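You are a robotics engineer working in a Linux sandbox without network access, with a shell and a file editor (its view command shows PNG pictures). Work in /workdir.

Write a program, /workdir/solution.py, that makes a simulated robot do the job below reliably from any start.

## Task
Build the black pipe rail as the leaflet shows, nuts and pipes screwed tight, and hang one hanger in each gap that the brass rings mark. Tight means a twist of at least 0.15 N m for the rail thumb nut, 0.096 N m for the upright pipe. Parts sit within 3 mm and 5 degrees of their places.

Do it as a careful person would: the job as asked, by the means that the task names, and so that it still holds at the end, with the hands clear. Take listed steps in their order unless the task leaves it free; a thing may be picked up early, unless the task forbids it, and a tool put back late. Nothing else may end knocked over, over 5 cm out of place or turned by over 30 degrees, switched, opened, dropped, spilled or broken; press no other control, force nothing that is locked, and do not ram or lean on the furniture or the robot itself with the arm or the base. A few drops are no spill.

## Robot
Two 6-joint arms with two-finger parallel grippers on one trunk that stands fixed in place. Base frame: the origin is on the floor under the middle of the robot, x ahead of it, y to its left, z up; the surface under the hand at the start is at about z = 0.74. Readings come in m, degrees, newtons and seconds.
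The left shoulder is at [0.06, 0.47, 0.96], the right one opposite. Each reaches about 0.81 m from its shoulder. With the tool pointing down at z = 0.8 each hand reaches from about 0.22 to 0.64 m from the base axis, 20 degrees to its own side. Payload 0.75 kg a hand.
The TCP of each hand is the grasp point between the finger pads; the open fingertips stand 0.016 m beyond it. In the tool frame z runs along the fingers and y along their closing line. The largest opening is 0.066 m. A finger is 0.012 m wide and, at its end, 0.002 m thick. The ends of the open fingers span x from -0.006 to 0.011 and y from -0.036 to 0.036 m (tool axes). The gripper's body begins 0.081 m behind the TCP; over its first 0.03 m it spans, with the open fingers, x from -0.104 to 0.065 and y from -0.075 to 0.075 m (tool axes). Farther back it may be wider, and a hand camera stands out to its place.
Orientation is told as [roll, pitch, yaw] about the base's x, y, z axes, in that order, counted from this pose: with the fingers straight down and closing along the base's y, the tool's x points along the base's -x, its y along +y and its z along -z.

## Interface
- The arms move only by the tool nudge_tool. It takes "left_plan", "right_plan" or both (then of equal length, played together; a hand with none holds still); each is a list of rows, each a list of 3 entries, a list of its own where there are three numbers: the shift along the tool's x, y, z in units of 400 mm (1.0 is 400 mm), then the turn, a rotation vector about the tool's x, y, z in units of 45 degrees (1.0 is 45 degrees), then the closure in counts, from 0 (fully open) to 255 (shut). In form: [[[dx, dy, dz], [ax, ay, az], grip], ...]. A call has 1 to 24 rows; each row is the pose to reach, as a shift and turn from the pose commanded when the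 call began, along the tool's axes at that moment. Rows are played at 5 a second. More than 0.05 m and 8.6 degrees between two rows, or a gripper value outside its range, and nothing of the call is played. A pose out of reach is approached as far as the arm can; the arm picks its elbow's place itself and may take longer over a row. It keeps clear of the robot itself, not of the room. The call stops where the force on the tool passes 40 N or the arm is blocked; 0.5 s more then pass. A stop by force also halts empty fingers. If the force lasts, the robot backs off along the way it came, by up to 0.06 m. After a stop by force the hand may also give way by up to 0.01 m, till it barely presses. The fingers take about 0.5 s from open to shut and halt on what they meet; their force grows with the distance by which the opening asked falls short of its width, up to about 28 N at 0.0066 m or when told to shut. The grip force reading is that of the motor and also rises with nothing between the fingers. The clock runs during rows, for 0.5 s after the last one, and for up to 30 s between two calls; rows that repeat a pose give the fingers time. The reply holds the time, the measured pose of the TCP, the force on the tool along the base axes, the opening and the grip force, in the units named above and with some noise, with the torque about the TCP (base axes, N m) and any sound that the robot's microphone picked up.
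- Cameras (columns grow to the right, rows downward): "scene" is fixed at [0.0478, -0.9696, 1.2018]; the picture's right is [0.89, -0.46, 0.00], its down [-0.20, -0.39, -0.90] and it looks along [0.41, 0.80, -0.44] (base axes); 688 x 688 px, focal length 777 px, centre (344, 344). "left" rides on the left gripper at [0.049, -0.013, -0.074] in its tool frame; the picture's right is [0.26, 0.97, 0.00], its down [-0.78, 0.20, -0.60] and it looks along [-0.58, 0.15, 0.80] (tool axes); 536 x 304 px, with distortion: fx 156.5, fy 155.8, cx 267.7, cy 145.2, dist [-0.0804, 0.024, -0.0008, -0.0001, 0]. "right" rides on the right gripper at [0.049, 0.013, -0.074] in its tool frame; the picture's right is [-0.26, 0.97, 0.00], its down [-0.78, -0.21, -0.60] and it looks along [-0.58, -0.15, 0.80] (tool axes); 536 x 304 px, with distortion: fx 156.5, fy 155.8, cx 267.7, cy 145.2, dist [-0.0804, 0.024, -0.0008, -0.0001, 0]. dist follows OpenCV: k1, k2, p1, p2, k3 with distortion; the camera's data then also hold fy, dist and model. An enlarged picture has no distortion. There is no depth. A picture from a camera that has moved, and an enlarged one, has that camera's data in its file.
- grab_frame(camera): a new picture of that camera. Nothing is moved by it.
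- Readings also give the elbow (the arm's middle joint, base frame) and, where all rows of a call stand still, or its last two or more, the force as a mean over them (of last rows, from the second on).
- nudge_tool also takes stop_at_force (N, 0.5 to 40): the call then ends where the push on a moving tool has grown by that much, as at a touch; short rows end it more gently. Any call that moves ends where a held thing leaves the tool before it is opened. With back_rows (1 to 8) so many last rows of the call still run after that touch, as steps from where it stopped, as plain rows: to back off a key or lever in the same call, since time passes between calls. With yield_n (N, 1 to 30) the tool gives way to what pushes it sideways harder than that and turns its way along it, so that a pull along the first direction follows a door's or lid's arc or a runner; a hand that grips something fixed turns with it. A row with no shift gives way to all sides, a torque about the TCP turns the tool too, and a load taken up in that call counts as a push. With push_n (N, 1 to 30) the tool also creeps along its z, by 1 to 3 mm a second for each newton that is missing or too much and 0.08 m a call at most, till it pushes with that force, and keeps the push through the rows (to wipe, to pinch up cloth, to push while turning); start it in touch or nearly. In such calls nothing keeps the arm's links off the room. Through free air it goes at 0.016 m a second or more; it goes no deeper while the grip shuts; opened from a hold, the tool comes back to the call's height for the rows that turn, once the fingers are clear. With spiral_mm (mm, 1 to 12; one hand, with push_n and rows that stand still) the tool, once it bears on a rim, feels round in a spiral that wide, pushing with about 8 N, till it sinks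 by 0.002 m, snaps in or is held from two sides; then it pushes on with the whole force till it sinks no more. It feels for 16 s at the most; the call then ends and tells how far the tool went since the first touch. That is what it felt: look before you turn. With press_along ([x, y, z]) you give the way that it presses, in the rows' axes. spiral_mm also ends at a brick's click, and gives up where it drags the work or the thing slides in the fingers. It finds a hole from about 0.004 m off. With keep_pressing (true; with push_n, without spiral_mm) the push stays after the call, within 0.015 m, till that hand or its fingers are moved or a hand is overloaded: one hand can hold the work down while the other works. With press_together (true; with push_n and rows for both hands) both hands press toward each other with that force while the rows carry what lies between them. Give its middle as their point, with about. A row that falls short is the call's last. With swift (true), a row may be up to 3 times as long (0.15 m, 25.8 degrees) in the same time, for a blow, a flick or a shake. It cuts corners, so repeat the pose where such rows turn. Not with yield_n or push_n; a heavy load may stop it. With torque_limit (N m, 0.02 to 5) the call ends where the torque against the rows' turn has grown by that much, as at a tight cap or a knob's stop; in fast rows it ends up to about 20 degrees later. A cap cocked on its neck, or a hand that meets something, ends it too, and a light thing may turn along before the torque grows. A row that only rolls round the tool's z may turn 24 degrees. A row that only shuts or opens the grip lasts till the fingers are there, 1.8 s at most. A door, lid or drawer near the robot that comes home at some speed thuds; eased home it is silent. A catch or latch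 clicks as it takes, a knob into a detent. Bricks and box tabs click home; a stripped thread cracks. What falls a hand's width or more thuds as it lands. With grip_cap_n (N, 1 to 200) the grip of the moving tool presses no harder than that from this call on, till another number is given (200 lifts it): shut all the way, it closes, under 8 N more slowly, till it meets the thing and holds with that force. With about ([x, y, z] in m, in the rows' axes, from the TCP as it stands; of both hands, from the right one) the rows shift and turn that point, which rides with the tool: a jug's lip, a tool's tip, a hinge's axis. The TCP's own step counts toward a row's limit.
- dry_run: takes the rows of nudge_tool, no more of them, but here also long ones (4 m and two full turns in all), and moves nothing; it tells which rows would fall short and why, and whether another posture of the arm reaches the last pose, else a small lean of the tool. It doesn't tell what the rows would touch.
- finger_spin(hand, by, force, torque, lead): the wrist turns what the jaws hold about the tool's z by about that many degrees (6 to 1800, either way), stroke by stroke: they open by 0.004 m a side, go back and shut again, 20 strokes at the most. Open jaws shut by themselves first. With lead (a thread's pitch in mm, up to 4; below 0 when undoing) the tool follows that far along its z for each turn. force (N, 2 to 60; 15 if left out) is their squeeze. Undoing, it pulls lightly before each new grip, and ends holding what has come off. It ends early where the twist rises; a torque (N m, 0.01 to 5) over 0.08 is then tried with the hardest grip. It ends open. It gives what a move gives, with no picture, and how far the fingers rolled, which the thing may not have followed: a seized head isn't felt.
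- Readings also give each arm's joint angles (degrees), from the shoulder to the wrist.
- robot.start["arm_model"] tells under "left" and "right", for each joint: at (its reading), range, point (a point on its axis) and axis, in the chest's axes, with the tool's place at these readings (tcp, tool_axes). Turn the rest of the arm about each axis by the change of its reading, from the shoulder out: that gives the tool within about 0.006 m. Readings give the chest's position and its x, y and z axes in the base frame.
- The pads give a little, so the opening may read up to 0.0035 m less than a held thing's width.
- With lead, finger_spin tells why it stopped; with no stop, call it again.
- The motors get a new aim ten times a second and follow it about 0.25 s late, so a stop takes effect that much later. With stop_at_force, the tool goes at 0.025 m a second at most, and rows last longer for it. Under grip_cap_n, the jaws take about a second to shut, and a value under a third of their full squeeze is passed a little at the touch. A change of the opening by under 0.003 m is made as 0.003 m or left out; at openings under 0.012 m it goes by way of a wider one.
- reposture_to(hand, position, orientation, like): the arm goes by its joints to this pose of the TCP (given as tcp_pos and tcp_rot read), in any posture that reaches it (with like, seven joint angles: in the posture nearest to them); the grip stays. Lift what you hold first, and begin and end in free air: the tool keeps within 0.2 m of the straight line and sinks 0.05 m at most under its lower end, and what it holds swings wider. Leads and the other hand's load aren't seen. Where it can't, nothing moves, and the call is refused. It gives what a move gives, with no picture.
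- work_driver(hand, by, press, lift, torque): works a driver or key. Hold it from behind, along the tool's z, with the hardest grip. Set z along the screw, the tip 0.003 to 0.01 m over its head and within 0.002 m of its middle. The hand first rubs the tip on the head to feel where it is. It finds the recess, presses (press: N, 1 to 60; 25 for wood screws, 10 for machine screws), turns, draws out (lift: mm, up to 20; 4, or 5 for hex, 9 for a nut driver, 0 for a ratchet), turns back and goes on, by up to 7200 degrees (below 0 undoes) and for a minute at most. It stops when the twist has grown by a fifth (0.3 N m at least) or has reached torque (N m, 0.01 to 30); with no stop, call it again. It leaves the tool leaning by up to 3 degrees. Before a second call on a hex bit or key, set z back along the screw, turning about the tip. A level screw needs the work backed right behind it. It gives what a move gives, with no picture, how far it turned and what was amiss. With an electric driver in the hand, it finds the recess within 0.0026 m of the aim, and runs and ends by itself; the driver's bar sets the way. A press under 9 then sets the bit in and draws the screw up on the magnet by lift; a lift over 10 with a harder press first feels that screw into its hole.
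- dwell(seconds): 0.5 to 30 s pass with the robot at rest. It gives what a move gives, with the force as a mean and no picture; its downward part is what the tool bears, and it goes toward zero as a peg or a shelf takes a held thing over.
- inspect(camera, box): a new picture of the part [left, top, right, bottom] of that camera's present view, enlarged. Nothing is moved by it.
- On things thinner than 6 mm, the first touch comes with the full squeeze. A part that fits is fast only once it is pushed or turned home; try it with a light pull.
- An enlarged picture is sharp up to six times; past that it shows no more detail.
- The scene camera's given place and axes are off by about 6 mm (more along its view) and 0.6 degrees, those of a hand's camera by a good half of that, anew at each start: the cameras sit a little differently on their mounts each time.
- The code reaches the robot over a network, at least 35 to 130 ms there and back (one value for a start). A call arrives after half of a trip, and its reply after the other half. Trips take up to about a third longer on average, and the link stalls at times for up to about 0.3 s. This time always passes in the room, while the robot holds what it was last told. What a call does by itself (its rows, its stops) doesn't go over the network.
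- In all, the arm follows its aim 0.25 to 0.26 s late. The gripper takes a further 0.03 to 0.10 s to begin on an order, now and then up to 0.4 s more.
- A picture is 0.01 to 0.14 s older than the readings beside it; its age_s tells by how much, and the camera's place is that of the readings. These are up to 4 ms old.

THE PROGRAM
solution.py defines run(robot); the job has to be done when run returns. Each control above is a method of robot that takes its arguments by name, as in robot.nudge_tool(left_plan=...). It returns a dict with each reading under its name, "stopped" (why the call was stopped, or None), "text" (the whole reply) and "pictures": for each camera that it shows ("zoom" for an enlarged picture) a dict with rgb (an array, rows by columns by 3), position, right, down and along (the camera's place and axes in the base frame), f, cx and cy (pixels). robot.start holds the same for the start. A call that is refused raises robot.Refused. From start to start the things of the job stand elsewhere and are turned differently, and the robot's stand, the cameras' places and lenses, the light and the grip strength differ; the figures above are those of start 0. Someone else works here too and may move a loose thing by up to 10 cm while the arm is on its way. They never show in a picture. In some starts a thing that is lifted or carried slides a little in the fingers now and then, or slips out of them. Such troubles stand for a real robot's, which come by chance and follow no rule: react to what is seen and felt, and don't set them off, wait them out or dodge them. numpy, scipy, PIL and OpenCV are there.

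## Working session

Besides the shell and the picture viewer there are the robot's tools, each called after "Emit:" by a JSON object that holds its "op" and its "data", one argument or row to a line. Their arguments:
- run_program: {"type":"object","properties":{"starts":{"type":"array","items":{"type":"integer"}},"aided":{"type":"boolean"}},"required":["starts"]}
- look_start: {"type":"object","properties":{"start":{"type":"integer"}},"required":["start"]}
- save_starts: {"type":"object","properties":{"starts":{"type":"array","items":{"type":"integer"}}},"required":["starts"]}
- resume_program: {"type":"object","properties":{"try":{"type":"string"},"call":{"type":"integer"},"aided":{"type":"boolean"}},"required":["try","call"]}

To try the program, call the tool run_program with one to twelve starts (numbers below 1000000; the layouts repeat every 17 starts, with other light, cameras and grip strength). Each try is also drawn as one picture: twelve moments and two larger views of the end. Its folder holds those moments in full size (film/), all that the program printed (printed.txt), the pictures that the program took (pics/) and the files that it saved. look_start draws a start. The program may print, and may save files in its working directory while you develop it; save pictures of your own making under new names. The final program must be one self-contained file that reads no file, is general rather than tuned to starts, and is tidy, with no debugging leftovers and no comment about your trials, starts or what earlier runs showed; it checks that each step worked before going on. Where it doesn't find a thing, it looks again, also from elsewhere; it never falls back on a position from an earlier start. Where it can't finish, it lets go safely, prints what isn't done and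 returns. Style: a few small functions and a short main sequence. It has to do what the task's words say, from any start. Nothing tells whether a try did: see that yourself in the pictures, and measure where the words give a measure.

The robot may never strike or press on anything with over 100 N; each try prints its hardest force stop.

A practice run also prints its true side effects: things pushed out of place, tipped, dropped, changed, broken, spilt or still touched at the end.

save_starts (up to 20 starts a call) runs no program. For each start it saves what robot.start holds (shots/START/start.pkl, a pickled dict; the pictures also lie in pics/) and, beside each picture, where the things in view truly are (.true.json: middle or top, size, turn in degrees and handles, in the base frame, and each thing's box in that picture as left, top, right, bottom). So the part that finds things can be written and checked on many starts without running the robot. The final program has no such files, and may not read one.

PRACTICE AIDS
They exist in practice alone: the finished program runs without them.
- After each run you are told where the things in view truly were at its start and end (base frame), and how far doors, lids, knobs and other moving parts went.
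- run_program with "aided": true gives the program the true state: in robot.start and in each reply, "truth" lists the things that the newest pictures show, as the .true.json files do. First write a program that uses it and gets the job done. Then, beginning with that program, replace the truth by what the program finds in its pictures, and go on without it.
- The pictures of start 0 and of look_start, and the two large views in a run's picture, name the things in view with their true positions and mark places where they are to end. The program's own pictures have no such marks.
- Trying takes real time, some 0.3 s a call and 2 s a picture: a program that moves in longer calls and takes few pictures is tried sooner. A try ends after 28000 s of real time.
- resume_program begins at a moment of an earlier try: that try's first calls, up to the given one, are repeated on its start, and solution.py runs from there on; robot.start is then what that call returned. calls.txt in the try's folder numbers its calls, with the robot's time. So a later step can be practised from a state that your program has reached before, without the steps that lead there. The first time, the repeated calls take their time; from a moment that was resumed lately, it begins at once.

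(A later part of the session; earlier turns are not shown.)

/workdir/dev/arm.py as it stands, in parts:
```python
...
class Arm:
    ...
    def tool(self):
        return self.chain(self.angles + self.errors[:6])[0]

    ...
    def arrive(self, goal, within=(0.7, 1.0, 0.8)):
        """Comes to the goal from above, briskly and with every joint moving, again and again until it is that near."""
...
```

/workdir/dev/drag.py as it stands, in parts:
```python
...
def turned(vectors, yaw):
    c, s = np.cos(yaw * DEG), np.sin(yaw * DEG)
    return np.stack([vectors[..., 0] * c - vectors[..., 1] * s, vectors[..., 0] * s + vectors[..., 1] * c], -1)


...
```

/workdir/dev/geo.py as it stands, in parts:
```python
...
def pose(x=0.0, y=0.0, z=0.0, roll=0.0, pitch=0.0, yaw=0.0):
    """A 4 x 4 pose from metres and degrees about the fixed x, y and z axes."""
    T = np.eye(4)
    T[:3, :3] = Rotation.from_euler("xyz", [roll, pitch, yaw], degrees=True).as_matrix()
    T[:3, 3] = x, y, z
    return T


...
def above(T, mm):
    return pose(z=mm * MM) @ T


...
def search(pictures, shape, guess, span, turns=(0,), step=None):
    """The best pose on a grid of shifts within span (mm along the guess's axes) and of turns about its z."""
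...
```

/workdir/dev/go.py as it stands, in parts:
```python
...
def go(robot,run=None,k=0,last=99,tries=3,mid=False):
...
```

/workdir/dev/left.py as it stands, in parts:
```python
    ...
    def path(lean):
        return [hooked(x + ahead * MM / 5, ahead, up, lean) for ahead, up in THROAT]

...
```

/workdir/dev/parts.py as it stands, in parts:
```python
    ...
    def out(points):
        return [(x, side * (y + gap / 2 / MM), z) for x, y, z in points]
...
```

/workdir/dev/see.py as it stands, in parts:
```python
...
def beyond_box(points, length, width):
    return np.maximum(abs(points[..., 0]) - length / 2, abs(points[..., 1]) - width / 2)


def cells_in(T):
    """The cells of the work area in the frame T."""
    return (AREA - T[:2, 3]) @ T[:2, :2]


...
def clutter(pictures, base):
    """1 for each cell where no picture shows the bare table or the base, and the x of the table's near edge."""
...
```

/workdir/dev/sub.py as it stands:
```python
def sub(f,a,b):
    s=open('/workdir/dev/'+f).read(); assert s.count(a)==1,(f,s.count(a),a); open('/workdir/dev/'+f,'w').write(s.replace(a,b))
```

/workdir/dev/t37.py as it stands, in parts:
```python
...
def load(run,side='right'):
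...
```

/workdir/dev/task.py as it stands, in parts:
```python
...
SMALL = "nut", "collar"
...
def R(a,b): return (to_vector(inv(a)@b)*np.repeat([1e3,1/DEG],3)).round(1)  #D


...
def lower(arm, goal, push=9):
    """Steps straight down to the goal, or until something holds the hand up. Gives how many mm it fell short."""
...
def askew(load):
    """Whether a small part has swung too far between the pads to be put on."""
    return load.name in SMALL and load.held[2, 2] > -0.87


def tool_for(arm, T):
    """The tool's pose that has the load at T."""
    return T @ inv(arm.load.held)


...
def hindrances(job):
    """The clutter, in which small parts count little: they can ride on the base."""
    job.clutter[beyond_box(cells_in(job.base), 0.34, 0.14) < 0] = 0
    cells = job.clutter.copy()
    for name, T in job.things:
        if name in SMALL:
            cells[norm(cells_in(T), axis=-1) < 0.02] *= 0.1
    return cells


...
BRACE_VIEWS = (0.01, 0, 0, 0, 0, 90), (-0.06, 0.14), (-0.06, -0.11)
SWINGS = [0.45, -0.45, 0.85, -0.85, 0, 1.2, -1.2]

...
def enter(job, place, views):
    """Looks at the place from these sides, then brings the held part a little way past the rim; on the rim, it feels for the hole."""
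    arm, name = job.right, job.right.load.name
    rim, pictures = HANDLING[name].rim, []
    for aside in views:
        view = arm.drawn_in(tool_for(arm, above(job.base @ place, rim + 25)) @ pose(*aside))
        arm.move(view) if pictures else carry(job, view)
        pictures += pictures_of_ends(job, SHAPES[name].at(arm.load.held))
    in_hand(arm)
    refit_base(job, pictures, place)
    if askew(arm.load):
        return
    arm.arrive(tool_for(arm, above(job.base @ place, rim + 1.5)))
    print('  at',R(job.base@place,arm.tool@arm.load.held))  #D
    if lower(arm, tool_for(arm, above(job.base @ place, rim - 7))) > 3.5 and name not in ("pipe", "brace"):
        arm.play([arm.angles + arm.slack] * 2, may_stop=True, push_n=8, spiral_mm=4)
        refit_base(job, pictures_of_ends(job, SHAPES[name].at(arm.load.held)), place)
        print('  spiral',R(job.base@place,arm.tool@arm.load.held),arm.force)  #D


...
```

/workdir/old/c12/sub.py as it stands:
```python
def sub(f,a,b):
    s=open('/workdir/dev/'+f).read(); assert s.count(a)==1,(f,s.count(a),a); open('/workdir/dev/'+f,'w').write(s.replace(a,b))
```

Emit:
{"op": "run_program", "data": {
  "starts": [229,227]
}}

```text
start 229: the program ran to its end; ended at 3116 s after 2391 calls; force stops 0; side effects: none; picture: runs/065_start229/film.png
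truly, at the start (base frame, m): oak base middle [0.409, -0.084, 0.761], turned 9.0 degrees; pipe flange middle [0.364, -0.406, 0.752], turned -90.0 degrees; brass collar middle [0.505, -0.335, 0.75], turned -36.0 degrees; pipe flange middle [0.365, -0.498, 0.752], turned -90.0 degrees; brass collar middle [0.449, -0.471, 0.754], turned -34.0 degrees; oak brace middle [0.413, -0.57, 0.763], turned 0.0 degrees; top rail middle [0.399, 0.326, 0.763], turned 23.0 degrees; small hanger middle [0.292, 0.145, 0.796], turned -4.0 degrees; small hanger middle [0.326, 0.143, 0.796], turned -4.0 degrees; small hanger middle [0.36, 0.14, 0.796], turned -4.0 degrees; small hanger middle [0.394, 0.138, 0.796], turned -4.0 degrees; small hanger middle [0.428, 0.136, 0.796], turned -4.0 degrees; small hanger middle [0.462, 0.133, 0.796], turned -4.0 degrees; rail thumb nut middle [0.287, -0.388, 0.754], turned -90.0 degrees; rail thumb nut middle [0.287, -0.431, 0.754], turned -90.0 degrees; upright pipe middle [0.527, -0.405, 0.819], turned -90.0 degrees
truly, at the end (base frame, m): oak base middle [0.41, -0.212, 0.761], turned 6.0 degrees; pipe flange middle [0.534, -0.199, 0.77], turned -175.0 degrees; brass collar middle [0.505, -0.335, 0.75], turned -36.0 degrees; pipe flange middle [0.286, -0.225, 0.77], turned 6.0 degrees; brass collar middle [0.457, -0.473, 0.754], turned -34.0 degrees; oak brace middle [0.42, -0.57, 0.763], turned 0.0 degrees; top rail middle [0.399, 0.326, 0.763], turned 23.0 degrees; small hanger middle [0.292, 0.145, 0.796], turned -4.0 degrees; small hanger middle [0.326, 0.143, 0.796], turned -4.0 degrees; small hanger middle [0.36, 0.14, 0.796], turned -4.0 degrees; small hanger middle [0.394, 0.138, 0.796], turned -4.0 degrees; small hanger middle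 [0.428, 0.136, 0.796], turned -4.0 degrees; small hanger middle [0.462, 0.133, 0.796], turned -4.0 degrees; rail thumb nut middle [0.531, -0.172, 0.777], turned -13.0 degrees; rail thumb nut middle [0.537, -0.228, 0.777], turned -65.0 degrees; upright pipe middle [0.535, -0.406, 0.819], turned -88.0 degrees
DONE

start 227: the program ran to its end; ended at 1660 s after 1213 calls; force stops 0; side effects: none; picture: runs/065_start227/film.png
truly, at the start (base frame, m): oak base middle [0.483, -0.152, 0.761], turned 69.0 degrees; pipe flange middle [0.41, -0.404, 0.752], turned -89.0 degrees; brass collar middle [0.528, -0.439, 0.754], turned -88.0 degrees; pipe flange middle [0.412, -0.496, 0.752], turned -89.0 degrees; brass collar middle [0.5, -0.494, 0.754], turned -89.0 degrees; oak brace middle [0.462, -0.567, 0.763], turned 1.0 degrees; top rail middle [0.478, 0.266, 0.765], turned -1.0 degrees; small hanger middle [0.35, 0.151, 0.796], turned -1.0 degrees; small hanger middle [0.384, 0.15, 0.796], turned -1.0 degrees; small hanger middle [0.418, 0.149, 0.796], turned -1.0 degrees; small hanger middle [0.452, 0.148, 0.796], turned -1.0 degrees; small hanger middle [0.486, 0.147, 0.796], turned -1.0 degrees; small hanger middle [0.52, 0.147, 0.796], turned -1.0 degrees; rail thumb nut middle [0.333, -0.387, 0.754], turned -89.0 degrees; rail thumb nut middle [0.334, -0.43, 0.754], turned -89.0 degrees; upright pipe middle [0.573, -0.401, 0.819], turned -89.0 degrees
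truly, at the end (base frame, m): oak base middle [0.435, -0.257, 0.761], turned -1.0 degrees; pipe flange middle [0.56, -0.26, 0.77], turned 179.0 degrees; brass collar middle [0.528, -0.439, 0.754], turned -88.0 degrees; pipe flange middle [0.309, -0.255, 0.77], turned -2.0 degrees; brass collar middle [0.5, -0.494, 0.754], turned -89.0 degrees; oak brace middle [0.462, -0.567, 0.763], turned 1.0 degrees; top rail middle [0.478, 0.266, 0.765], turned -1.0 degrees; small hanger middle [0.35, 0.151, 0.796], turned -1.0 degrees; small hanger middle [0.384, 0.15, 0.796], turned -1.0 degrees; small hanger middle [0.418, 0.149, 0.796], turned -1.0 degrees; small hanger middle [0.452, 0.148, 0.796], turned -1.0 degrees; small hanger middle [0.486, 0.147, 0.796], turned -1.0 degrees; small hanger middle [0.52, 0.147, 0.796], turned -1.0 degrees; rail thumb nut middle [0.56, -0.232, 0.777], turned -68.0 degrees; rail thumb nut middle [0.309, -0.282, 0.777], turned -100.0 degrees; upright pipe middle [0.573, -0.401, 0.819], turned -89.0 degrees
DONE
```

```bash
cd /workdir; cut -c1-200 runs/065_start229/out.txt | sed -n '/>> 4/,$p' | head -230
```

```text
>> 4 a thumb nut
take nut [ 403.7 -231.4  762.3] [ 0.6  2.6  0.1  0.  -0.3 -0. ] 0.71 tilt 0 
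  lower 15.8 left -0.2 owed -3.0 dF -0.1 [1.1 0.2 0.5]
  post [ 0.6 -3.4 -0.4  0.1 -0.  -0.5] 0.75
  at [ 0.5 -0.2 17.9 -0.2 -0.1  0.1]
  lower 8.9 left 7.0 owed 7.9 dF 10.6 [0.3 7.  0.3]
  ! 359 the right tool went since the first touch: [-0.0025, -0.0132, -0.0097] row 2 (right hand): it sank and bears again, or is held from two sides
  spiral [ -8.3 -11.5   6.1   0.8  -1.   -1.4] [-3.  -2.3 -0.5]
  inhand [  4.7   8.2   6.4  37.8 -21.9   0. ] 0.88 0.0224
  in [ -3.6  -3.6  12.7  38.4 -23.3  -1.1]
TROUBLE call 362 Trouble('the nut does not go in') put < fit_part
  lower 8.3 left 4.4 owed 6.3 dF 10.1 [1.6 4.4 0.3]
survey b(409,-568) c(446,-469) c(501,-333) n(403,-235) n(270,-471) n(283,-430) n(283,-386) p(524,-403) p(191,-486) p(525,-493)
take nut [ 401.7 -236.5  761.9] [-1.6 -0.7  0.1 -0.1  0.3 -0. ] 0.79 tilt 0 
  lower 14.8 left -1.4 owed -1.1 dF -0.8 [3.4 1.4 0.6]
  inhand [ 1.2  0.6  1.3  0.2 -0.3 -0. ] 0.81 0.0223
  at [-0.6 -0.1 17.7  0.1  0.5  0.3]
  lower 8.7 left 6.6 owed 7.7 dF 10.5 [1.3 6.6 0.5]
  ! 480 the right tool went since the first touch: [-0.0015, -0.0106, -0.009] row 2 (right hand): it sank and bears again, or is held from two sides
  spiral [-10.2  -6.4   6.7   0.   -0.5  -1.7] [-2.7 -1.2 -0.4]
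  inhand [ 10.1   5.8   7.6  23.6 -40.6   0.1] 0.84 0.0215
  in [  0.1  -0.9  14.4  23.  -41.5  -1.5]
TROUBLE call 483 Trouble('the nut does not go in') put < fit_part
  lower 20.0 left -1.6 owed -1.9 dF -1.2 [0.4 1.6 0.3]
survey b(409,-568) c(501,-333) c(446,-470) n(270,-471) n(283,-429) n(283,-386) n(406,-231 0.0) p(524,-403) p(526,-494)
take nut [ 282.2 -386.6  743.5] [-1.2 -0.2  0.6 -0.6  1.1 -0. ] 0.84 tilt 0 
  lower 11.6 left 0.2 owed -1.0 dF 1.3 [1.7 0.2 0.4]
  at [-0.   0.6 16.6  0.   0.1  0.3]
  lower 7.6 left 6.8 owed 6.0 dF 11.4 [0.7 6.8 0.4]
  ! 607 the right tool went since the first touch: [-0.0017, -0.0132, -0.0091] row 2 (right hand): it sank and bears again, or is held from two sides
  spiral [ -8.1 -11.9   6.5  -0.   -1.5  -1.2] [-9.7 -6.1  0.6]
  inhand [  5.3   9.3   7.   39.8 -23.    0. ] 0.86 0.0228
  in [ -2.7  -2.6  13.6  39.6 -24.8  -0.6]
TROUBLE call 610 Trouble('the nut does not go in') put < fit_part
  lower 18.9 left -0.1 owed 1.0 dF 2.4 [1.2 0.1 0.3]
survey b(409,-568) c(501,-332) c(446,-470) n(269,-471) n(283,-429) n(290,-375) n(406,-232 -0.0) p(525,-493) p(524,-402)
take nut [ 289.9 -374.9  743.3] [-0.7  0.7  1.9 -0.4 -0.6  0. ] 0.83 tilt 0 
  lower 12.4 left 0.8 owed -0.8 dF 9.1 [1.8 0.8 0.4]
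  post [-1.4 -0.8  0.9  0.  -0.1  0. ] 0.63
  at [-0.3 -0.5 18.2 -0.1 -0.2  0.1]
  lower 9.2 left 6.0 owed 9.7 dF 9.1 [1.6 6.  0.4]
  ! 744 the right tool went since the first touch: [-0.0018, -0.0034, -0.0102] row 2 (right hand): it sank and bears again, or is held from two sides
  spiral [-0.2 -0.3  5.5  0.5 -0.1  0.2] [-2.7 -2.8 -1.2]
  in [-0.3 -0.3  5.9  0.3 -0.   0.2]
  regrip 0.73 [0.4 0.8 0.3][-2.  -0.4  5.1] free 0.17
  regrip 0.71 [2.3 0.4 0.4][-1.8 -0.5  4.9] free 0.11
  regrip 0.73 [0.6 0.1 0.2][-1.6 -1.9  4.1] free 0.17
  regrip 0.71 [0.4 1.  0.3][-1.5 -1.5  3.5] free 0.16
  regrip 0.74 [0.5 0.9 0.2][-1.6 -1.3  2.9] free 0.13
  regrip 0.75 [0.7 0.4 0.3][-1.7 -2.4  2.1] free 0.13
  regrip 0.78 [0.2 0.6 0.4][-1.6 -2.9  1.3] free 0.16
  regrip 0.72 [0.6 0.7 0.1][-1.4 -2.6  0.5] free 0.17
  regrip 0.75 [0.4 0.5 0.4][-1.6 -2.4 -0.3]   ! 876 row 8 T
[0.42, 0.37, 0.11]
  regrip 0.81 [0.8 1.  0.2][ 0.3 -4.  -0.4] [0.35, 0.16, 0.29, 0.44]
  post [ 0.4 -3.4 -0.2  0.  -0.  -0.3] 0.76
nut [-0.1 -0.2 -0.   0.3  0.   0. ] 0.85 drift [-0.5 -2.1 -0.5]
== 04: call 902 t=1136 cpu=151 00:51
>> 5 a thumb nut
take nut [ 284.7 -432.3  742.8] [ 1.6 -2.5  0.8 -0.7 -0.1  0. ] 0.77 tilt 0 
  lower 10.8 left -0.0 owed -0.4 dF 0.0 [1.  0.  0.7]
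  at [ 0.5  0.3 17.1  0.2 -0.1 -0.4]
  lower 8.1 left 7.8 owed 9.3 dF 4.3 [1.  7.8 0.3]
  ! 942 the right tool went since the first touch: [-0.0027, -0.0008, -0.0101] row 2 (right hand): it sank and bears again, or is held from two sides
  post [-1.4 -0.2  0.3 -0.  -0.1  0.3] 0.76
  spiral [-0.4 -0.7  7.1 -0.2 -1.3  0.3] [-5.4 -2.2  0.4]
  in [-0.3 -0.5  6.3 -0.4 -0.6  0.3]
  regrip 0.78 [0.7 0.8 0.1][-1.5  1.1  5.4] free 0.11
  regrip 0.77 [0.5 0.6 0.1][-1.4  1.   4.9] free 0.16
  regrip 0.81 [0.4 0.7 0.1][-1.1  1.3  3.9] free 0.11
  regrip 0.76 [0.5 0.9 0.2][-0.9  1.4  3.7] free 0.14
  regrip 0.77 [0.3 0.7 0. ][-0.4  1.2  2.4] free 0.17
  regrip 0.73 [0.6 0.3 0.2][-0.2  1.   1.8] free 0.15
  regrip 0.79 [0.9 0.1 0.2][-0.3  0.7  1. ] free 0.14
  regrip 0.82 [0.4 0.6 0.3][0.1 1.  0.2]   ! 1060 row 16 T
[0.26, 0.45, 0.45, 0.23, 0.36]
  regrip 0.82 [0.8 0.2 0.4][ 2.3 -0.7  0. ] [0.23, 0.29, 0.36, 0.19]
  post [ 2.1 -0.2  0.1  0.1 -0.1 -0.1] 0.77
nut [-0.2 -0.5  0.3 -0.1 -0.3 -0. ] 0.88 drift [ 0.5 -3.1 -0.5]
== 05: call 1089 t=1437 cpu=154 00:58
>> 6 a thumb nut
take nut [ 271.7 -471.8  743.2] [ 1.8 -0.7  1.2 -0.5  0.5 -0. ] 0.70 tilt 0 
  lower 13.5 left 0.4 owed 1.7 dF 14.9 [1.2 0.4 0.3]
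  inhand [ 0.3 -1.7 -1.2  0.3  0.1  0. ] 0.87 0.0222
  at [ 0.3  0.2 16.9  0.  -0.  -0.1]
  lower 7.9 left 7.2 owed 2.8 dF 11.0 [0.3 7.2 0.2]
  ! 1127 the right tool went since the first touch: [-0.0013, 0.003, -0.0108] row 2 (right hand): it sank and bears again, or is held from two sides
  spiral [ 0.4  0.3  5.3  0.5  0.2 -0.3] [1.8 1.  0.8]
  inhand [ 0.1 -0.2  1.  -0.8 -0.2  0. ] 0.88 0.0222
  in [ 0.5  0.   6.4 -0.3 -0.1 -0.3]
  regrip 0.75 [0.7 0.7 0.2][0.7 1.7 6.2] free 0.07
  regrip 0.78 [0.5 0.1 0.5][1.8 2.7 5.5] free 0.11
  regrip 0.77 [0.7 0.4 0.2][ 1.7 -0.1  4.8] free 0.09
  regrip 0.76 [1.5 0.1 0.1][ 1.7 -0.1  4.1] free 0.21
  regrip 0.78 [0.5 0.8 0.2][ 2.5 -2.1  3.2] free 0.2
  regrip 0.79 [0.5 0.8 0.2][ 2.8 -2.8  2.4] free 0.1
  regrip 0.72 [0.6 0.3 0.1][ 3.1 -2.3  1.7] free 0.22
  regrip 0.76 [0.7 1.  0.4][ 3.3 -3.   0.9]   ! 1242 row 15 T
[0.31, 0.28, 0.36, 0.36, 0.04, 0.23]
  regrip 0.75 [0.6 0.5 0.1][ 2.4 -3.7  0.2] [0.28, 0.22, 0.25]
  post [ 3.3 -2.9  0.   0.1  0.   0.5] 0.75
nut [-0.6  0.7  0.3  0.5  0.  -0. ] 0.84 drift [ 3.9 -3.5 -0.1]
== 06: call 1269 t=1731 cpu=158 01:04
>> 7 a thumb nut
take nut [ 409.  -234.8  773.5] [-2.3  3.5 -1.1  0.   0.2  0. ] 0.69 tilt 0 yaw 180
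  lower 21.1 left 0.5 owed -0.0 dF 0.9 [1.3 0.5 0.4]
  inhand [-0.9  0.2  0.   0.1 -0.2 -0. ] 0.74 0.0222
  lower 8.3 left 3.5 owed 2.3 dF 7.7 [0.3 3.5 0.1]
survey b(416,-569) c(501,-333) c(454,-470) n(407,-223 -0.0) p(532,-404) p(533,-494)
take nut [ 405.5 -221.2  772.9] [-1.6 -1.9 -2.6 -2.2  1.5 -0.1] 0.57 tilt 35 yaw 0
  lower 21.3 left 0.2 owed -3.7 dF 1.3 [0.9 0.2 0.6]
  inhand [-0.5  0.1  1.7 -0.1 -2.5  0. ] 0.56 0.0222
  lower 9.2 left 3.2 owed 4.3 dF 7.1 [1.5 3.2 0.3]
survey b(416,-569) c(454,-470) c(501,-333) n(406,-232) p(532,-404) p(533,-494)
take nut [ 405.2 -232.1  762.3] [-1.4  0.3  1.1  0.2  0.3  0. ] 0.83 tilt 0 
  lower 14.6 left -0.0 owed -0.3 dF -0.3 [0.9 0.  0.2]
  ! 1462 row 8 (right hand): the held thing left the tool
TROUBLE call 1462 Trouble('stopped in row 8 (right hand): the held thing left the tool') play < follow < move < travel < carry < enter < put < fit_part
survey b(416,-569) c(501,-333) c(454,-471) n(324,-168 -1.0) p(533,-495) p(529,-403)
take nut [ 323.9 -168.7  784.8] [ 0.7 -0.7 -2.1 -0.9  0.  -0. ] 0.45 tilt 35 yaw 105
  lower 21.7 left 1.6 owed 5.8 dF 10.0 [0.4 1.6 0.2]
  inhand [-0.1 -0.2 -1.1 -0.4 -0.3 -0. ] 0.49 0.0226
  lower 7.6 left 4.0 owed 6.5 dF 7.0 [1.1 4.  0.2]
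survey b(416,-569) c(501,-333) c(454,-470) n(404,-214 0.4) p(532,-404) p(533,-494)
take nut [ 404.  -213.6  769.2] [-1.5 -0.2 -0.8 -0.  -0.5  0. ] 0.71 tilt 35 yaw 0
  lower 21.3 left -0.7 owed -1.4 dF -1.8 [0.2 0.7 0.3]
  inhand [ 0.8 -0.1  0.9 -0.1 -0.3  0.1] 0.69 0.0223
  lower 6.1 left 3.0 owed 3.8 dF 10.0 [0.8 3.  0.3]
survey b(416,-569) c(454,-470) c(501,-333) n(407,-238) p(533,-404) p(532,-494)
take nut [ 405.5 -238.   762. ] [-1.9  0.3  1.1  0.2  0.6 -0. ] 0.81 tilt 0 
  lower 16.4 left -2.0 owed -2.7 dF 1.0 [2.  2.  0.4]
  inhand [ 0.3  0.   1.3  0.1  0.1 -0. ] 0.81 0.0229
  at [ 0.1 -0.  17.8  0.2  0.2  0.4]
  lower 8.8 left 6.4 owed 1.1 dF 9.4 [0.4 6.4 0.3]
  ! 1746 the right tool went since the first touch: [-0.0054, -0.0115, -0.009] row 2 (right hand): it sank and bears again, or is held from two sides
  post [-1.6 -0.1  1.3  0.  -0.1  0.2] 0.76
  spiral [-9.5 -8.1  5.2 -0.1 -0.8 -0.6] [ 1.9  2.1 -1.9]
  inhand [  8.5   4.9   6.8  26.3 -45.6   0.1] 0.80 0.0227
  in [ -1.1  -3.3  12.2  26.  -46.6  -0.2]
TROUBLE call 1749 Trouble('the nut does not go in') put < fit_part
  lower 20.9 left -0.7 owed -1.0 dF 0.1 [1.1 0.7 0.1]
survey b(416,-569) c(501,-333) c(454,-471) n(413,-237 -0.0) p(532,-495) p(532,-404)
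take nut [ 412.7 -237.7  773.4] [-2.7 -0.4  0.8 -0.1  0.4 -0. ] 0.72 tilt 0 yaw 180
  lower 22.2 left -1.6 owed -1.4 dF -0.1 [1.2 1.6 0.1]
  inhand [-1.1  0.2 -0.5 -0.1  0.1 -0. ] 0.75 0.0222
  lower 8.2 left 2.4 owed 1.2 dF 6.3 [0.8 2.4 0.2]
survey b(415,-569) c(501,-333) c(453,-470) n(405,-224 0.0) p(533,-404) p(532,-494)
take nut [ 404.2 -222.8  773.5] [-0.5 -1.1 -1.8 -0.   1.6  0. ] 0.61 tilt 35 yaw 0
  lower 19.2 left -0.1 owed -1.9 dF 1.4 [3.1 0.1 0.8]
  inhand [ 0.4  0.   1.  -0.1  0.1  0.1] 0.54 0.0224
  lower 7.0 left 2.2 owed 6.8 dF 3.9 [1.  2.2 0.4]
survey b(416,-569) c(501,-333) c(454,-470) n(406,-232) p(532,-404) p(532,-494)
take nut [ 405.3 -232.5  762.1] [-1.3 -0.   0.5  0.1  0.5 -0. ] 0.85 tilt 0 
  lower 14.3 left 0.3 owed -0.1 dF 0.5 [0.3 0.3 0.1]
  inhand [ 0.3 -0.   1.1  0.2 -0.3  0. ] 0.84 0.0224
  at [ 0.   0.2 17.4 -0.1  0.2  0.2]
  lower 8.4 left 6.9 owed 2.0 dF 12.0 [0.6 6.9 0.2]
  ! 2035 the right tool went since the first touch: [-0.0021, 0.0046, -0.0126] row 2 (right hand): it sank and bears again, or is held from two sides
  post [-0.2  2.6  0.6 -0.  -0.  -0.4] 0.77
  spiral [ 0.8  0.   2.7 -1.2 -0.3  0.2] [0.2 1.2 1.7]
  inhand [-0.6 -0.4  2.8  0.4 -0.2  0. ] 0.90 0.0224
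  in [ 0.2 -0.3  5.6 -0.8 -0.5  0.2]
  regrip 0.80 [0.8 0.6 0.2][1.9 1.5 5. ] free 0.13
  regrip 0.70 [0.5 0.5 0.2][2.4 1.2 4.8] free 0.09
  regrip 0.76 [1.5 0.1 0.1][ 2.7 -1.3  3.7] free 0.08
  regrip 0.72 [0.5 0.6 0.3][ 3.1 -2.4  2.7] free 0.11
  regrip 0.78 [0.2 0.1 0.3][ 3.5 -4.2  1.9] free 0.08
  regrip 0.75 [1.6 0.5 0.2][ 4.1 -4.9  1.2] free 0.1
TROUBLE call 2132 Trouble('the nut is not where it was left') regrip < screw < fit_part
survey b(416,-569) c(501,-333) c(454,-471) p(533,-495) p(532,-404)
survey b(416,-569) c(501,-333) c(454,-471) p(533,-495) p(532,-404)
survey b(416,-569) c(501,-333) c(454,-471) n(282,-248 -1.0) p(533,-495) p(532,-404)
  post [-0.6 -0.3  0.1  0.  -0.   1.3] 0.74
nut [-1.   0.3  0.4  0.1 -0.3 -0. ] 0.85 drift [ 4.3 -5.6  2.8]
  regrip 0.79 [0.6 0.1 0.1][1.4 1.1 0.5] free 0.19
  regrip 0.73 [0.4 0.5 0.3][ 1.7 -0.  -0.1]   ! 2362 row 18 T
[0.28, 0.46, 0.37, 0.26]
  regrip 0.81 [0.9 0.3 0.2][ 1.1 -2.5 -0.4] [0.22, 0.25]
  post [ 2.1 -2.7  0.2  0.  -0.   0.5] 0.73
nut [-1.1  0.3 -0.8 -0.1  0.2  0. ] 0.83 drift [ 6.2 -7.2  3.3]
== 07: call 2391 t=3116 cpu=418 01:31
DONE
```

```bash
cd /workdir; cat dev/parts.py | sed -n 1,63p; grep -c "first touch" runs/0[56]*/out.txt | awk -F: '$2>0' | wc -l; python - <<'E'
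import glob,re,numpy as np
rows=[]
for f in sorted(glob.glob('runs/0[456]*/out.txt')):
    step=None;n=s=bad=0;L=open(f).read().split('\n')
    for i,l in enumerate(L):
        if l.startswith('>>'): step=l
        if step and 'nut' in step:
            if l.startswith('  at '): n+=1
            m=re.search(r'first touch: (\[.*?\])',l)
            if m:
                s+=1; v=np.array(eval(m.group(1)))*1e3
                if np.hypot(*v[:2])>7: bad+=1
    if n: rows.append((f[5:17],n,s,bad))
print(len(rows),np.array([r[1:] for r in rows]).sum(0))
print([r for r in rows if r[3]])
E
```

```text
from geo import *

# ---------------------------------------------------------------- the parts, each with its origin under its middle

TABLE = 0.74
TRAY = 0.744
TRAY_RIM = 0.753
BOARD = 0.021
SEAT = 0.0012
THREAD = 0.0045
POST = 0.125
STUD = 0.028


def finger(side, gap):
    """One finger in the tool frame: the edges near its tip and its bulk."""
    def out(points):
        return [(x, side * (y + gap / 2 / MM), z) for x, y, z in points]
    blade = [(9.2, -0.3, 17), (-2.3, -0.3, 17), (9.2, 3, 17), (-2.3, 3, 17), (20, 4, -36), (20, 26, -36),
             (-29, 6, -58), (-29, 34, -58)]
    root = [(x, y, z) for x, z in ((20, -36), (29, -48), (29, -58), (24, -80), (-29, -80), (-29, -58)) for y in (6, 35)]
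    edges = line(*out([(8.2, 0, 16), (-1.6, 0, 16), (-14.3, 3.4, -20)]), step=2) + line(*out([(8.2, 2.3, 16), (15.6, 17.5, -20)]))
    return edges, solid(out(blade)) + solid(out(root))


def fingers(gap):
    return finger(1, gap)[1] + finger(-1, gap)[1]


def stud(x, y):
    return rod(3, 0, 20, x, y, n=8) + circle(2, 22.2, x, y, n=12)


PLANK = plank(339.4, 139.4, 20, step=6)
BASE = PLANK + join(stud(x, y) for x in (-125, 125) for y in (-28, 28))
FLANGE = (circle(38, 0) + circle(38, 5) + rod(38, 0, 5, n=2) + rod(13.9, 5, 17, n=4) + circle(13.9, 17, n=32)
          + circle(10.15, 17, n=32) + circle(3.55, 5, 0, 28, n=20) + circle(3.55, 5, 0, -28, n=20))
NUT = (circle(11.6, 21) + circle(3.3, 21, n=24) + rod(11.6, 10, 21, n=5) + circle(11.6, 10, n=32) + rod(7.9, 0, 10, n=4)
       + circle(7.9, 0, n=20) + circle(3.3, 0, n=12))
COLLAR = circle(12.85, 20) + circle(9.2, 20) + rod(12.85, 0, 20) + circle(12.85, 0, n=32)
PIPE = rod(8.4, 1.5, 148, n=30) + circle(6.9, 150, n=32) + circle(8.4, 1.5, n=20)
BRACE = (plank(295.7, 44, 10, step=5) + circle(9.6, 0, 125) + circle(9.6, 0, -125)).at(pose(z=10 * MM))
SHAPES = {"flange": FLANGE, "nut": NUT, "pipe": PIPE, "collar": COLLAR, "brace": BRACE}
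PALM = solid([(x, y, z) for x in (-104, 65) for y in (-75, 75) for z in (-81, -300)])
CAMERA = solid([(x, y, z) for x in (25, 75) for y in (-38, 38) for z in (-62, -100)])


def band(r, z0, z1, x=0):
    return rod(r, z0, z1, x, n=(z1 - z0 + 1) // 2) + circle(r, z0, x, n=24) + circle(r, z1, x, n=24)


RINGS = join(band(10.3, z - 1, z + 1) for z in range(-64, 65, 32))
TUBE = rod(8.4, -98, 98, n=50) + RINGS + join(band(13, z, z + 6) for z in (-104, 98)) + rod(11.4, -117, -104) + rod(11.4, 104, 117)
SOCKETS = band(13.8, 0, 14, 125) + band(13.8, 0, 14, -125)
TUBE_PLACE = pose(z=28 * MM)
RAIL = TUBE.at(TUBE_PLACE @ pose(pitch=90)) + SOCKETS

ARC = np.linspace(-38, 180, 11) * DEG
BOW = strip([(-5, 49), (-69, 21), (-75, 14), (-75, 0), (75, 0), (75, 14), (69, 21), (5, 49)],
            [(0, 41), (-66, 14), (-68, 12), (-68, 6), (68, 6), (68, 12), (66, 14), (0, 41)], 5)
HOOK = strip([(5, 49), (3, 59.5), *zip(18 * np.cos(ARC), 87 + 18 * np.sin(ARC))],
             [(-5, 49), (-3, 63), *zip(12.5 * np.cos(ARC), 87 + 12.5 * np.sin(ARC))], 5)
HANGER = (BOW + HOOK).at(pose(roll=90))
23
49 [193  33  11]
[('042_start154', 4, 2, 1), ('053_start159', 4, 1, 1), ('053_start161', 4, 1, 1), ('054_start177', 5, 2, 2), ('061_start217', 4, 1, 1), ('061_start223', 7, 2, 1), ('065_start229', 8, 8, 4)]
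```

```bash
cd /workdir; cut -c1-160 runs/065_start227/out.txt | sed -n '/>> 4/,$p' | grep -v "regrip" | head -70
```

```text
>> 4 a thumb nut
take nut [ 336.1 -389.4  744.7] [ 0.5  0.3  0.9 -0.8  0.3 -0. ] 0.82 tilt 0 
  lower 14.0 left 0.4 owed -0.2 dF -1.0 [1.6 0.4 0.4]
  inhand [ 0.5  0.7  1.5  0.4 -0.3  0. ] 0.85 0.0228
  post [ 1.2  1.1  1.3 -0.   0.   0. ] 0.79
  at [ 0.4  0.1 17.7  0.2 -0.2 -0.1]
  lower 8.7 left 0.5 owed -1.1 dF -0.7 [0.7 0.5 0.3]
  in [-0.   0.1  9.  -0.1  0.2  0.2]
[0.36, 0.5, 0.45, 0.41, 0.19]
  post [ 1.8  1.  -0.2 -0.  -0.  -0.1] 0.77
nut [-0.5  0.2  0.  -0.3 -0.5 -0. ] 0.83 drift [2.  1.1 0.1]
== 04: call 442 t=601 cpu=59 00:40
>> 5 a thumb nut
take nut [ 336.3 -432.1  745. ] [ 1.1  1.4  1.9 -0.3 -0.8  0. ] 0.81 tilt 0 
  lower 13.3 left -1.0 owed -1.5 dF 1.9 [0.3 1.  0.1]
  ! 459 row 5 (right hand): the held thing left the tool
TROUBLE call 459 Trouble('stopped in row 5 (right hand): the held thing left the tool') play < follow < move < seize < take < fetch < put < fit_part
survey b(462,-570) c(531,-442) c(502,-497) n(335,-476) n(336,-520) n(343,-432 0.2) p(576,-408) p(579,-495)
take nut [ 337.  -474.7  744.9] [ 1.1  1.8  1.7 -0.3  0.1 -0. ] 0.78 tilt 0 
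  lower 13.5 left -0.2 owed -1.0 dF 0.8 [0.2 0.2 0.1]
  at [ 0.1 -0.3 17.3 -0.1 -0.   0.2]
  lower 8.3 left -0.3 owed -1.6 dF -0.6 [1.  0.3 0.5]
  in [-0.8 -0.4  8.3 -0.3  0.3  0.3]
[0.42, 0.48, 0.43, 0.2]
  post [-1.2 -1.4 -0.5 -0.  -0.   0.7] 0.76
nut [-1.1 -0.1  0.1 -0.5 -0.5 -0. ] 0.78 drift [ 0.5 -2.1  0.8]
== 05: call 693 t=941 cpu=94 00:47
>> 6 a thumb nut
take nut [ 337.5 -517.6  745.1] [ 1.3  2.5  1.6 -0.  -0.  -0. ] 0.81 tilt 0 
  lower 14.0 left -0.1 owed -0.7 dF 0.7 [0.9 0.1 0.2]
  inhand [-0.4 -0.4  1.   0.1 -0.4 -0. ] 0.85 0.0224
  post [ 1.5  2.3 -0.  -0.3 -0.1 -1.4] 0.73
  at [-0.   0.5 17.5 -0.2  0.1 -0. ]
  lower 8.5 left -0.5 owed -0.1 dF 0.9 [0.5 0.5 0.2]
  in [ 0.2  0.1  8.2 -0.2 -0.2  0.2]
[0.22, 0.28, 0.33, 0.25, 0.25]
  post [ 1.3  3.  -1.3 -0.1 -0.3 -0.6] 0.75
nut [ 0.7  0.2 -2.  -0.6 -0.5  0. ] 0.81 drift [ 0.4 -0.7 -1.2]
== 06: call 866 t=1206 cpu=97 00:54
>> 7 a thumb nut
take nut [ 344.9 -434.   753. ] [-0.1 -1.9 -0.5 -1.2 -1.2  0.2] 0.33 tilt 0 yaw 0
  lower 22.6 left -0.3 owed 0.1 dF 0.2 [1.  0.3 0.5]
  inhand [-0.2 -0.3  0.3 -0.8 -8.5  0.1] 0.58 0.0224
  lower 7.4 left 2.8 owed 2.5 dF 9.7 [0.8 2.8 0.3]
survey b(463,-570) c(502,-497) c(531,-443) n(439,-277 0.4) p(579,-406) p(580,-494)
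take nut [ 439.9 -278.3  769.7] [ 0.8  0.2  0.8 -0.4 -0.3  0.1] 0.72 tilt 35 yaw 0
  lower 21.5 left -1.1 owed -2.8 dF 1.3 [0.6 1.1 0.3]
  inhand [-0.7 -0.1  1.   0.1 -0.1 -0.1] 0.77 0.0224
  lower 6.2 left 2.5 owed 3.3 dF 6.6 [2.  2.5 0.8]
survey b(462,-570) c(502,-497) c(531,-443) n(438,-290) p(580,-406) p(580,-494)
take nut [ 438.4 -289.4  763. ] [-0.2  1.5  0.9  0.1  0.5 -0. ] 0.87 tilt 0 
  lower 15.2 left -0.8 owed -3.2 dF -0.8 [1.3 0.8 0.4]
  inhand [-0.6 -0.4 -1.2 -0.7  1.4  0. ] 0.82 0.0222
  at [-0.6 -0.  18.1  0.1 -0.1  0.1]
  lower 9.1 left -3.6 owed -2.5 dF 1.8 [0.5 3.6 0.2]
  inhand [ 0.1  0.2  2.3  0.6 -0.9 -0. ] 0.81 0.0222
  in [ 0.4 -0.4  7.3  0.5 -0.8 -0.2]
[0.14, 0.28, 0.34, 0.33, 0.48, 0.51]
  post [ 0.9 -2.5 -1.5  0.  -0.   0.5] 0.73
nut [ 0.6  0.2 -0.1 -0.5 -0.5  0. ] 0.77 drift [ 1.9 -2.5 -0.8]
== 07: call 1213 t=1660 cpu=152 01:06
DONE
```

```bash
cd /workdir/dev; cat > /tmp/x.py <<'E'
from sub import sub
sub('task.py','''    """The clutter, in which small parts count little: they can ride on the base."""
    job.clutter[beyond_box(cells_in(job.base), 0.34, 0.14) < 0] = 0
    cells = job.clutter.copy()
    for name, T in job.things:
        if name in SMALL:
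            cells[norm(cells_in(T), axis=-1) < 0.02] *= 0.1
    return cells
''','''    """The clutter, in which narrow patches count little: they are shadows, or small parts that can ride on the base."""
    job.clutter[beyond_box(cells_in(job.base), 0.34, 0.14) < 0] = 0
    return 0.1 * job.clutter + 0.9 * cv2.morphologyEx(job.clutter, cv2.MORPH_OPEN, np.ones((17, 17)))
''')
sub('task.py','''SWINGS = [0.45,''','''PECKS = [pose(*turned(np.array([0.8 * MM * k ** 0.5, 0]), 137 * k)) for k in range(10)]
SWINGS = [0.45,''')
sub('task.py','''    """Looks at the place from these sides, then brings the held part a little way past the rim; on the rim, it feels for the hole."""
''','''    """Looks at the place from these sides, then brings the held part a little way past the rim.

    If it lands on the rim, a flange feels for the holes; a small part, which would topple, is lifted and tried a little aside."""
''')
sub('task.py','''    if askew(arm.load):
        return
    arm.arrive(tool_for(arm, above(job.base @ place, rim + 1.5)))
    print('  at',R(job.base@place,arm.tool@arm.load.held))  #D
    if lower(arm, tool_for(arm, above(job.base @ place, rim - 7))) > 3.5 and name not in ("pipe", "brace"):
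''','''    for peck in PECKS if name in SMALL else PECKS[:1]:
        if askew(arm.load):
            return
        arm.arrive(tool_for(arm, above(job.base @ place @ peck, rim + 1.5)))
        print('  at',R(job.base@place,arm.tool@arm.load.held),'world',((arm.tool@arm.load.held-job.base@place)[:2,3]*1e3).round(1))  #D
        if lower(arm, tool_for(arm, above(job.base @ place @ peck, rim - 7))) < 3.5:
            return
    if name == "flange":
''')
E
PYTHONPATH=.:$PYTHONPATH python /tmp/x.py; sed -n '/^def enter/,/^def swing_in/p' task.py; grep "^== " ../runs/065_start229/out.txt; grep -l "hindrances" *.py
```

```text
def enter(job, place, views):
    """Looks at the place from these sides, then brings the held part a little way past the rim.

    If it lands on the rim, a flange feels for the holes; a small part, which would topple, is lifted and tried a little aside."""
    arm, name = job.right, job.right.load.name
    rim, pictures = HANDLING[name].rim, []
    for aside in views:
        view = arm.drawn_in(tool_for(arm, above(job.base @ place, rim + 25)) @ pose(*aside))
        arm.move(view) if pictures else carry(job, view)
        pictures += pictures_of_ends(job, SHAPES[name].at(arm.load.held))
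    in_hand(arm)
    refit_base(job, pictures, place)
    for peck in PECKS if name in SMALL else PECKS[:1]:
        if askew(arm.load):
            return
        arm.arrive(tool_for(arm, above(job.base @ place @ peck, rim + 1.5)))
        print('  at',R(job.base@place,arm.tool@arm.load.held),'world',((arm.tool@arm.load.held-job.base@place)[:2,3]*1e3).round(1))  #D
        if lower(arm, tool_for(arm, above(job.base @ place @ peck, rim - 7))) < 3.5:
            return
    if name == "flange":
        arm.play([arm.angles + arm.slack] * 2, may_stop=True, push_n=8, spiral_mm=4)
        refit_base(job, pictures_of_ends(job, SHAPES[name].at(arm.load.held)), place)
        print('  spiral',R(job.base@place,arm.tool@arm.load.held),arm.force)  #D


def swing_in(job, place, turn):
== 00: call 101 t=101 cpu=29 00:29
== 01: call 218 t=259 cpu=65 00:32
== 02: call 270 t=315 cpu=67 00:33
== 03: call 321 t=369 cpu=69 00:35
== 04: call 902 t=1136 cpu=151 00:51
== 05: call 1089 t=1437 cpu=154 00:58
== 06: call 1269 t=1731 cpu=158 01:04
== 07: call 2391 t=3116 cpu=418 01:31
task.py
```

```bash
cd /workdir/dev; cat > /tmp/x.py <<'E'
from sub import sub
sub('task.py','''    for peck in PECKS if name in SMALL else PECKS[:1]:
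        if askew(arm.load):
            return
''','''    if askew(arm.load):
        return
    for peck in PECKS if name in SMALL else PECKS[:1]:
''')
E
PYTHONPATH=.:$PYTHONPATH python /tmp/x.py; cd ..; python - <<'E'
import glob,re,numpy as np
for part in 'flange','collar':
  n=s=0
  for f in sorted(glob.glob('runs/0[456]*/out.txt')):
    step=None;L=open(f).read().split('\n')
    for i,l in enumerate(L):
        if l.startswith('>>'): step=l
        if step and part in step:
            if l.startswith('  at '): n+=1
            m=re.search(r'first touch: (\[.*?\])',l)
            if m:
                s+=1; print(f[5:17],part,m.group(1),[x for x in L[i:i+7] if x.startswith('  in ')][:1])
  print(part,n,s)
E
cat > /workdir/solution.py <<'E'
import sys; sys.path.insert(0,'/workdir/dev')
from go import *
@wrap
def run(robot): go(robot,'065_start229',4,tries=4,last=7)
E
```

```text
041_start144 flange [-0.0009, 0.0041, -0.0206] ['  in [ 1.   3.9 -0.1 -0.4 -0.7 -0.4]']
041_start145 flange [0.0143, -0.0097, -0.0028] ['  in [-13.3  10.1  20.1  -0.2  -0.7   0.6]']
041_start145 flange [-0.0033, 0.0025, -0.0004] ['  in [-0.3 -0.6 19.9 -1.   1.3 -1.2]']
041_start145 flange [0.0029, -0.004, 0.0002] ['  in [-1.3  2.9 20.8 -0.4  0.4  3.7]']
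041_start145 flange [0.0054, -0.0007, -0.0006] ['  in [-6.6  2.2 19.4 -1.5  0.9 -1.3]']
041_start145 flange [-0.0031, 0.0014, -0.0007] ['  in [ 2.6 -1.7 19.8 -1.3  0.7  1.3]']
041_start145 flange [0.0019, -0.0024, 0.0001] ['  in [-1.7  1.6 20.7 -0.2  1.  -0.1]']
041_start145 flange [0.0087, -0.0073, 0.0001] ['  in [-9.   6.2 20.6 -0.3  0.1  3.1]']
041_start145 flange [0.0053, -0.0021, -0.0005] ['  in [-5.6  2.2 19.5 -1.1  1.2 -1. ]']
053_start168 flange [-0.0038, -0.0042, -0.0215] ['  in [ 3.   3.2 -0.1 -0.1 -0.3 -0.1]']
053_start168 flange [-0.0043, 0.0018, -0.022] ['  in [ 0.9 -1.2 -0.1 -0.1 -0.1 -0. ]']
054_start184 flange [0.0022, 0.0011, -0.0207] ['  in [-0.1  0.2  0.1  1.1 -0.2  0. ]']
065_start227 flange [-0.0002, -0.0016, -0.0004] ['  in [-6.9 -1.  20.6 -0.4 -0.7 -4.7]']
flange 116 13
collar 66 0
```

Emit:
{"op": "resume_program", "data": {
  "try": "065_start229",
  "call": 321
}}

```text
start 229: the program ran to its end; ended at 1882 s after 1011 calls; force stops 0; side effects: none; picture: runs/066_start229/film.png
truly, at the start (base frame, m): oak base middle [0.409, -0.084, 0.761], turned 9.0 degrees; pipe flange middle [0.364, -0.406, 0.752], turned -90.0 degrees; brass collar middle [0.505, -0.335, 0.75], turned -36.0 degrees; pipe flange middle [0.365, -0.498, 0.752], turned -90.0 degrees; brass collar middle [0.449, -0.471, 0.754], turned -34.0 degrees; oak brace middle [0.413, -0.57, 0.763], turned 0.0 degrees; top rail middle [0.399, 0.326, 0.763], turned 23.0 degrees; small hanger middle [0.292, 0.145, 0.796], turned -4.0 degrees; small hanger middle [0.326, 0.143, 0.796], turned -4.0 degrees; small hanger middle [0.36, 0.14, 0.796], turned -4.0 degrees; small hanger middle [0.394, 0.138, 0.796], turned -4.0 degrees; small hanger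 middle [0.428, 0.136, 0.796], turned -4.0 degrees; small hanger middle [0.462, 0.133, 0.796], turned -4.0 degrees; rail thumb nut middle [0.287, -0.388, 0.754], turned -90.0 degrees; rail thumb nut middle [0.287, -0.431, 0.754], turned -90.0 degrees; upright pipe middle [0.527, -0.405, 0.819], turned -90.0 degrees
truly, at the end (base frame, m): oak base middle [0.408, -0.213, 0.761], turned 6.0 degrees; pipe flange middle [0.532, -0.2, 0.77], turned -175.0 degrees; brass collar middle [0.505, -0.335, 0.75], turned -36.0 degrees; pipe flange middle [0.284, -0.227, 0.77], turned 6.0 degrees; brass collar middle [0.455, -0.47, 0.754], turned -34.0 degrees; oak brace middle [0.418, -0.568, 0.763], turned 0.0 degrees; top rail middle [0.399, 0.326, 0.763], turned 23.0 degrees; small hanger middle [0.292, 0.145, 0.796], turned -4.0 degrees; small hanger middle [0.326, 0.143, 0.796], turned -4.0 degrees; small hanger middle [0.36, 0.14, 0.796], turned -4.0 degrees; small hanger middle [0.394, 0.138, 0.796], turned -4.0 degrees; small hanger middle [0.428, 0.136, 0.796], turned -4.0 degrees; small hanger middle [0.462, 0.133, 0.796], turned -4.0 degrees; rail thumb nut middle [0.535, -0.228, 0.777], turned -76.0 degrees; rail thumb nut middle [0.281, -0.199, 0.777], turned -53.0 degrees; upright pipe middle [0.533, -0.404, 0.819], turned -88.0 degrees
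DONE
```

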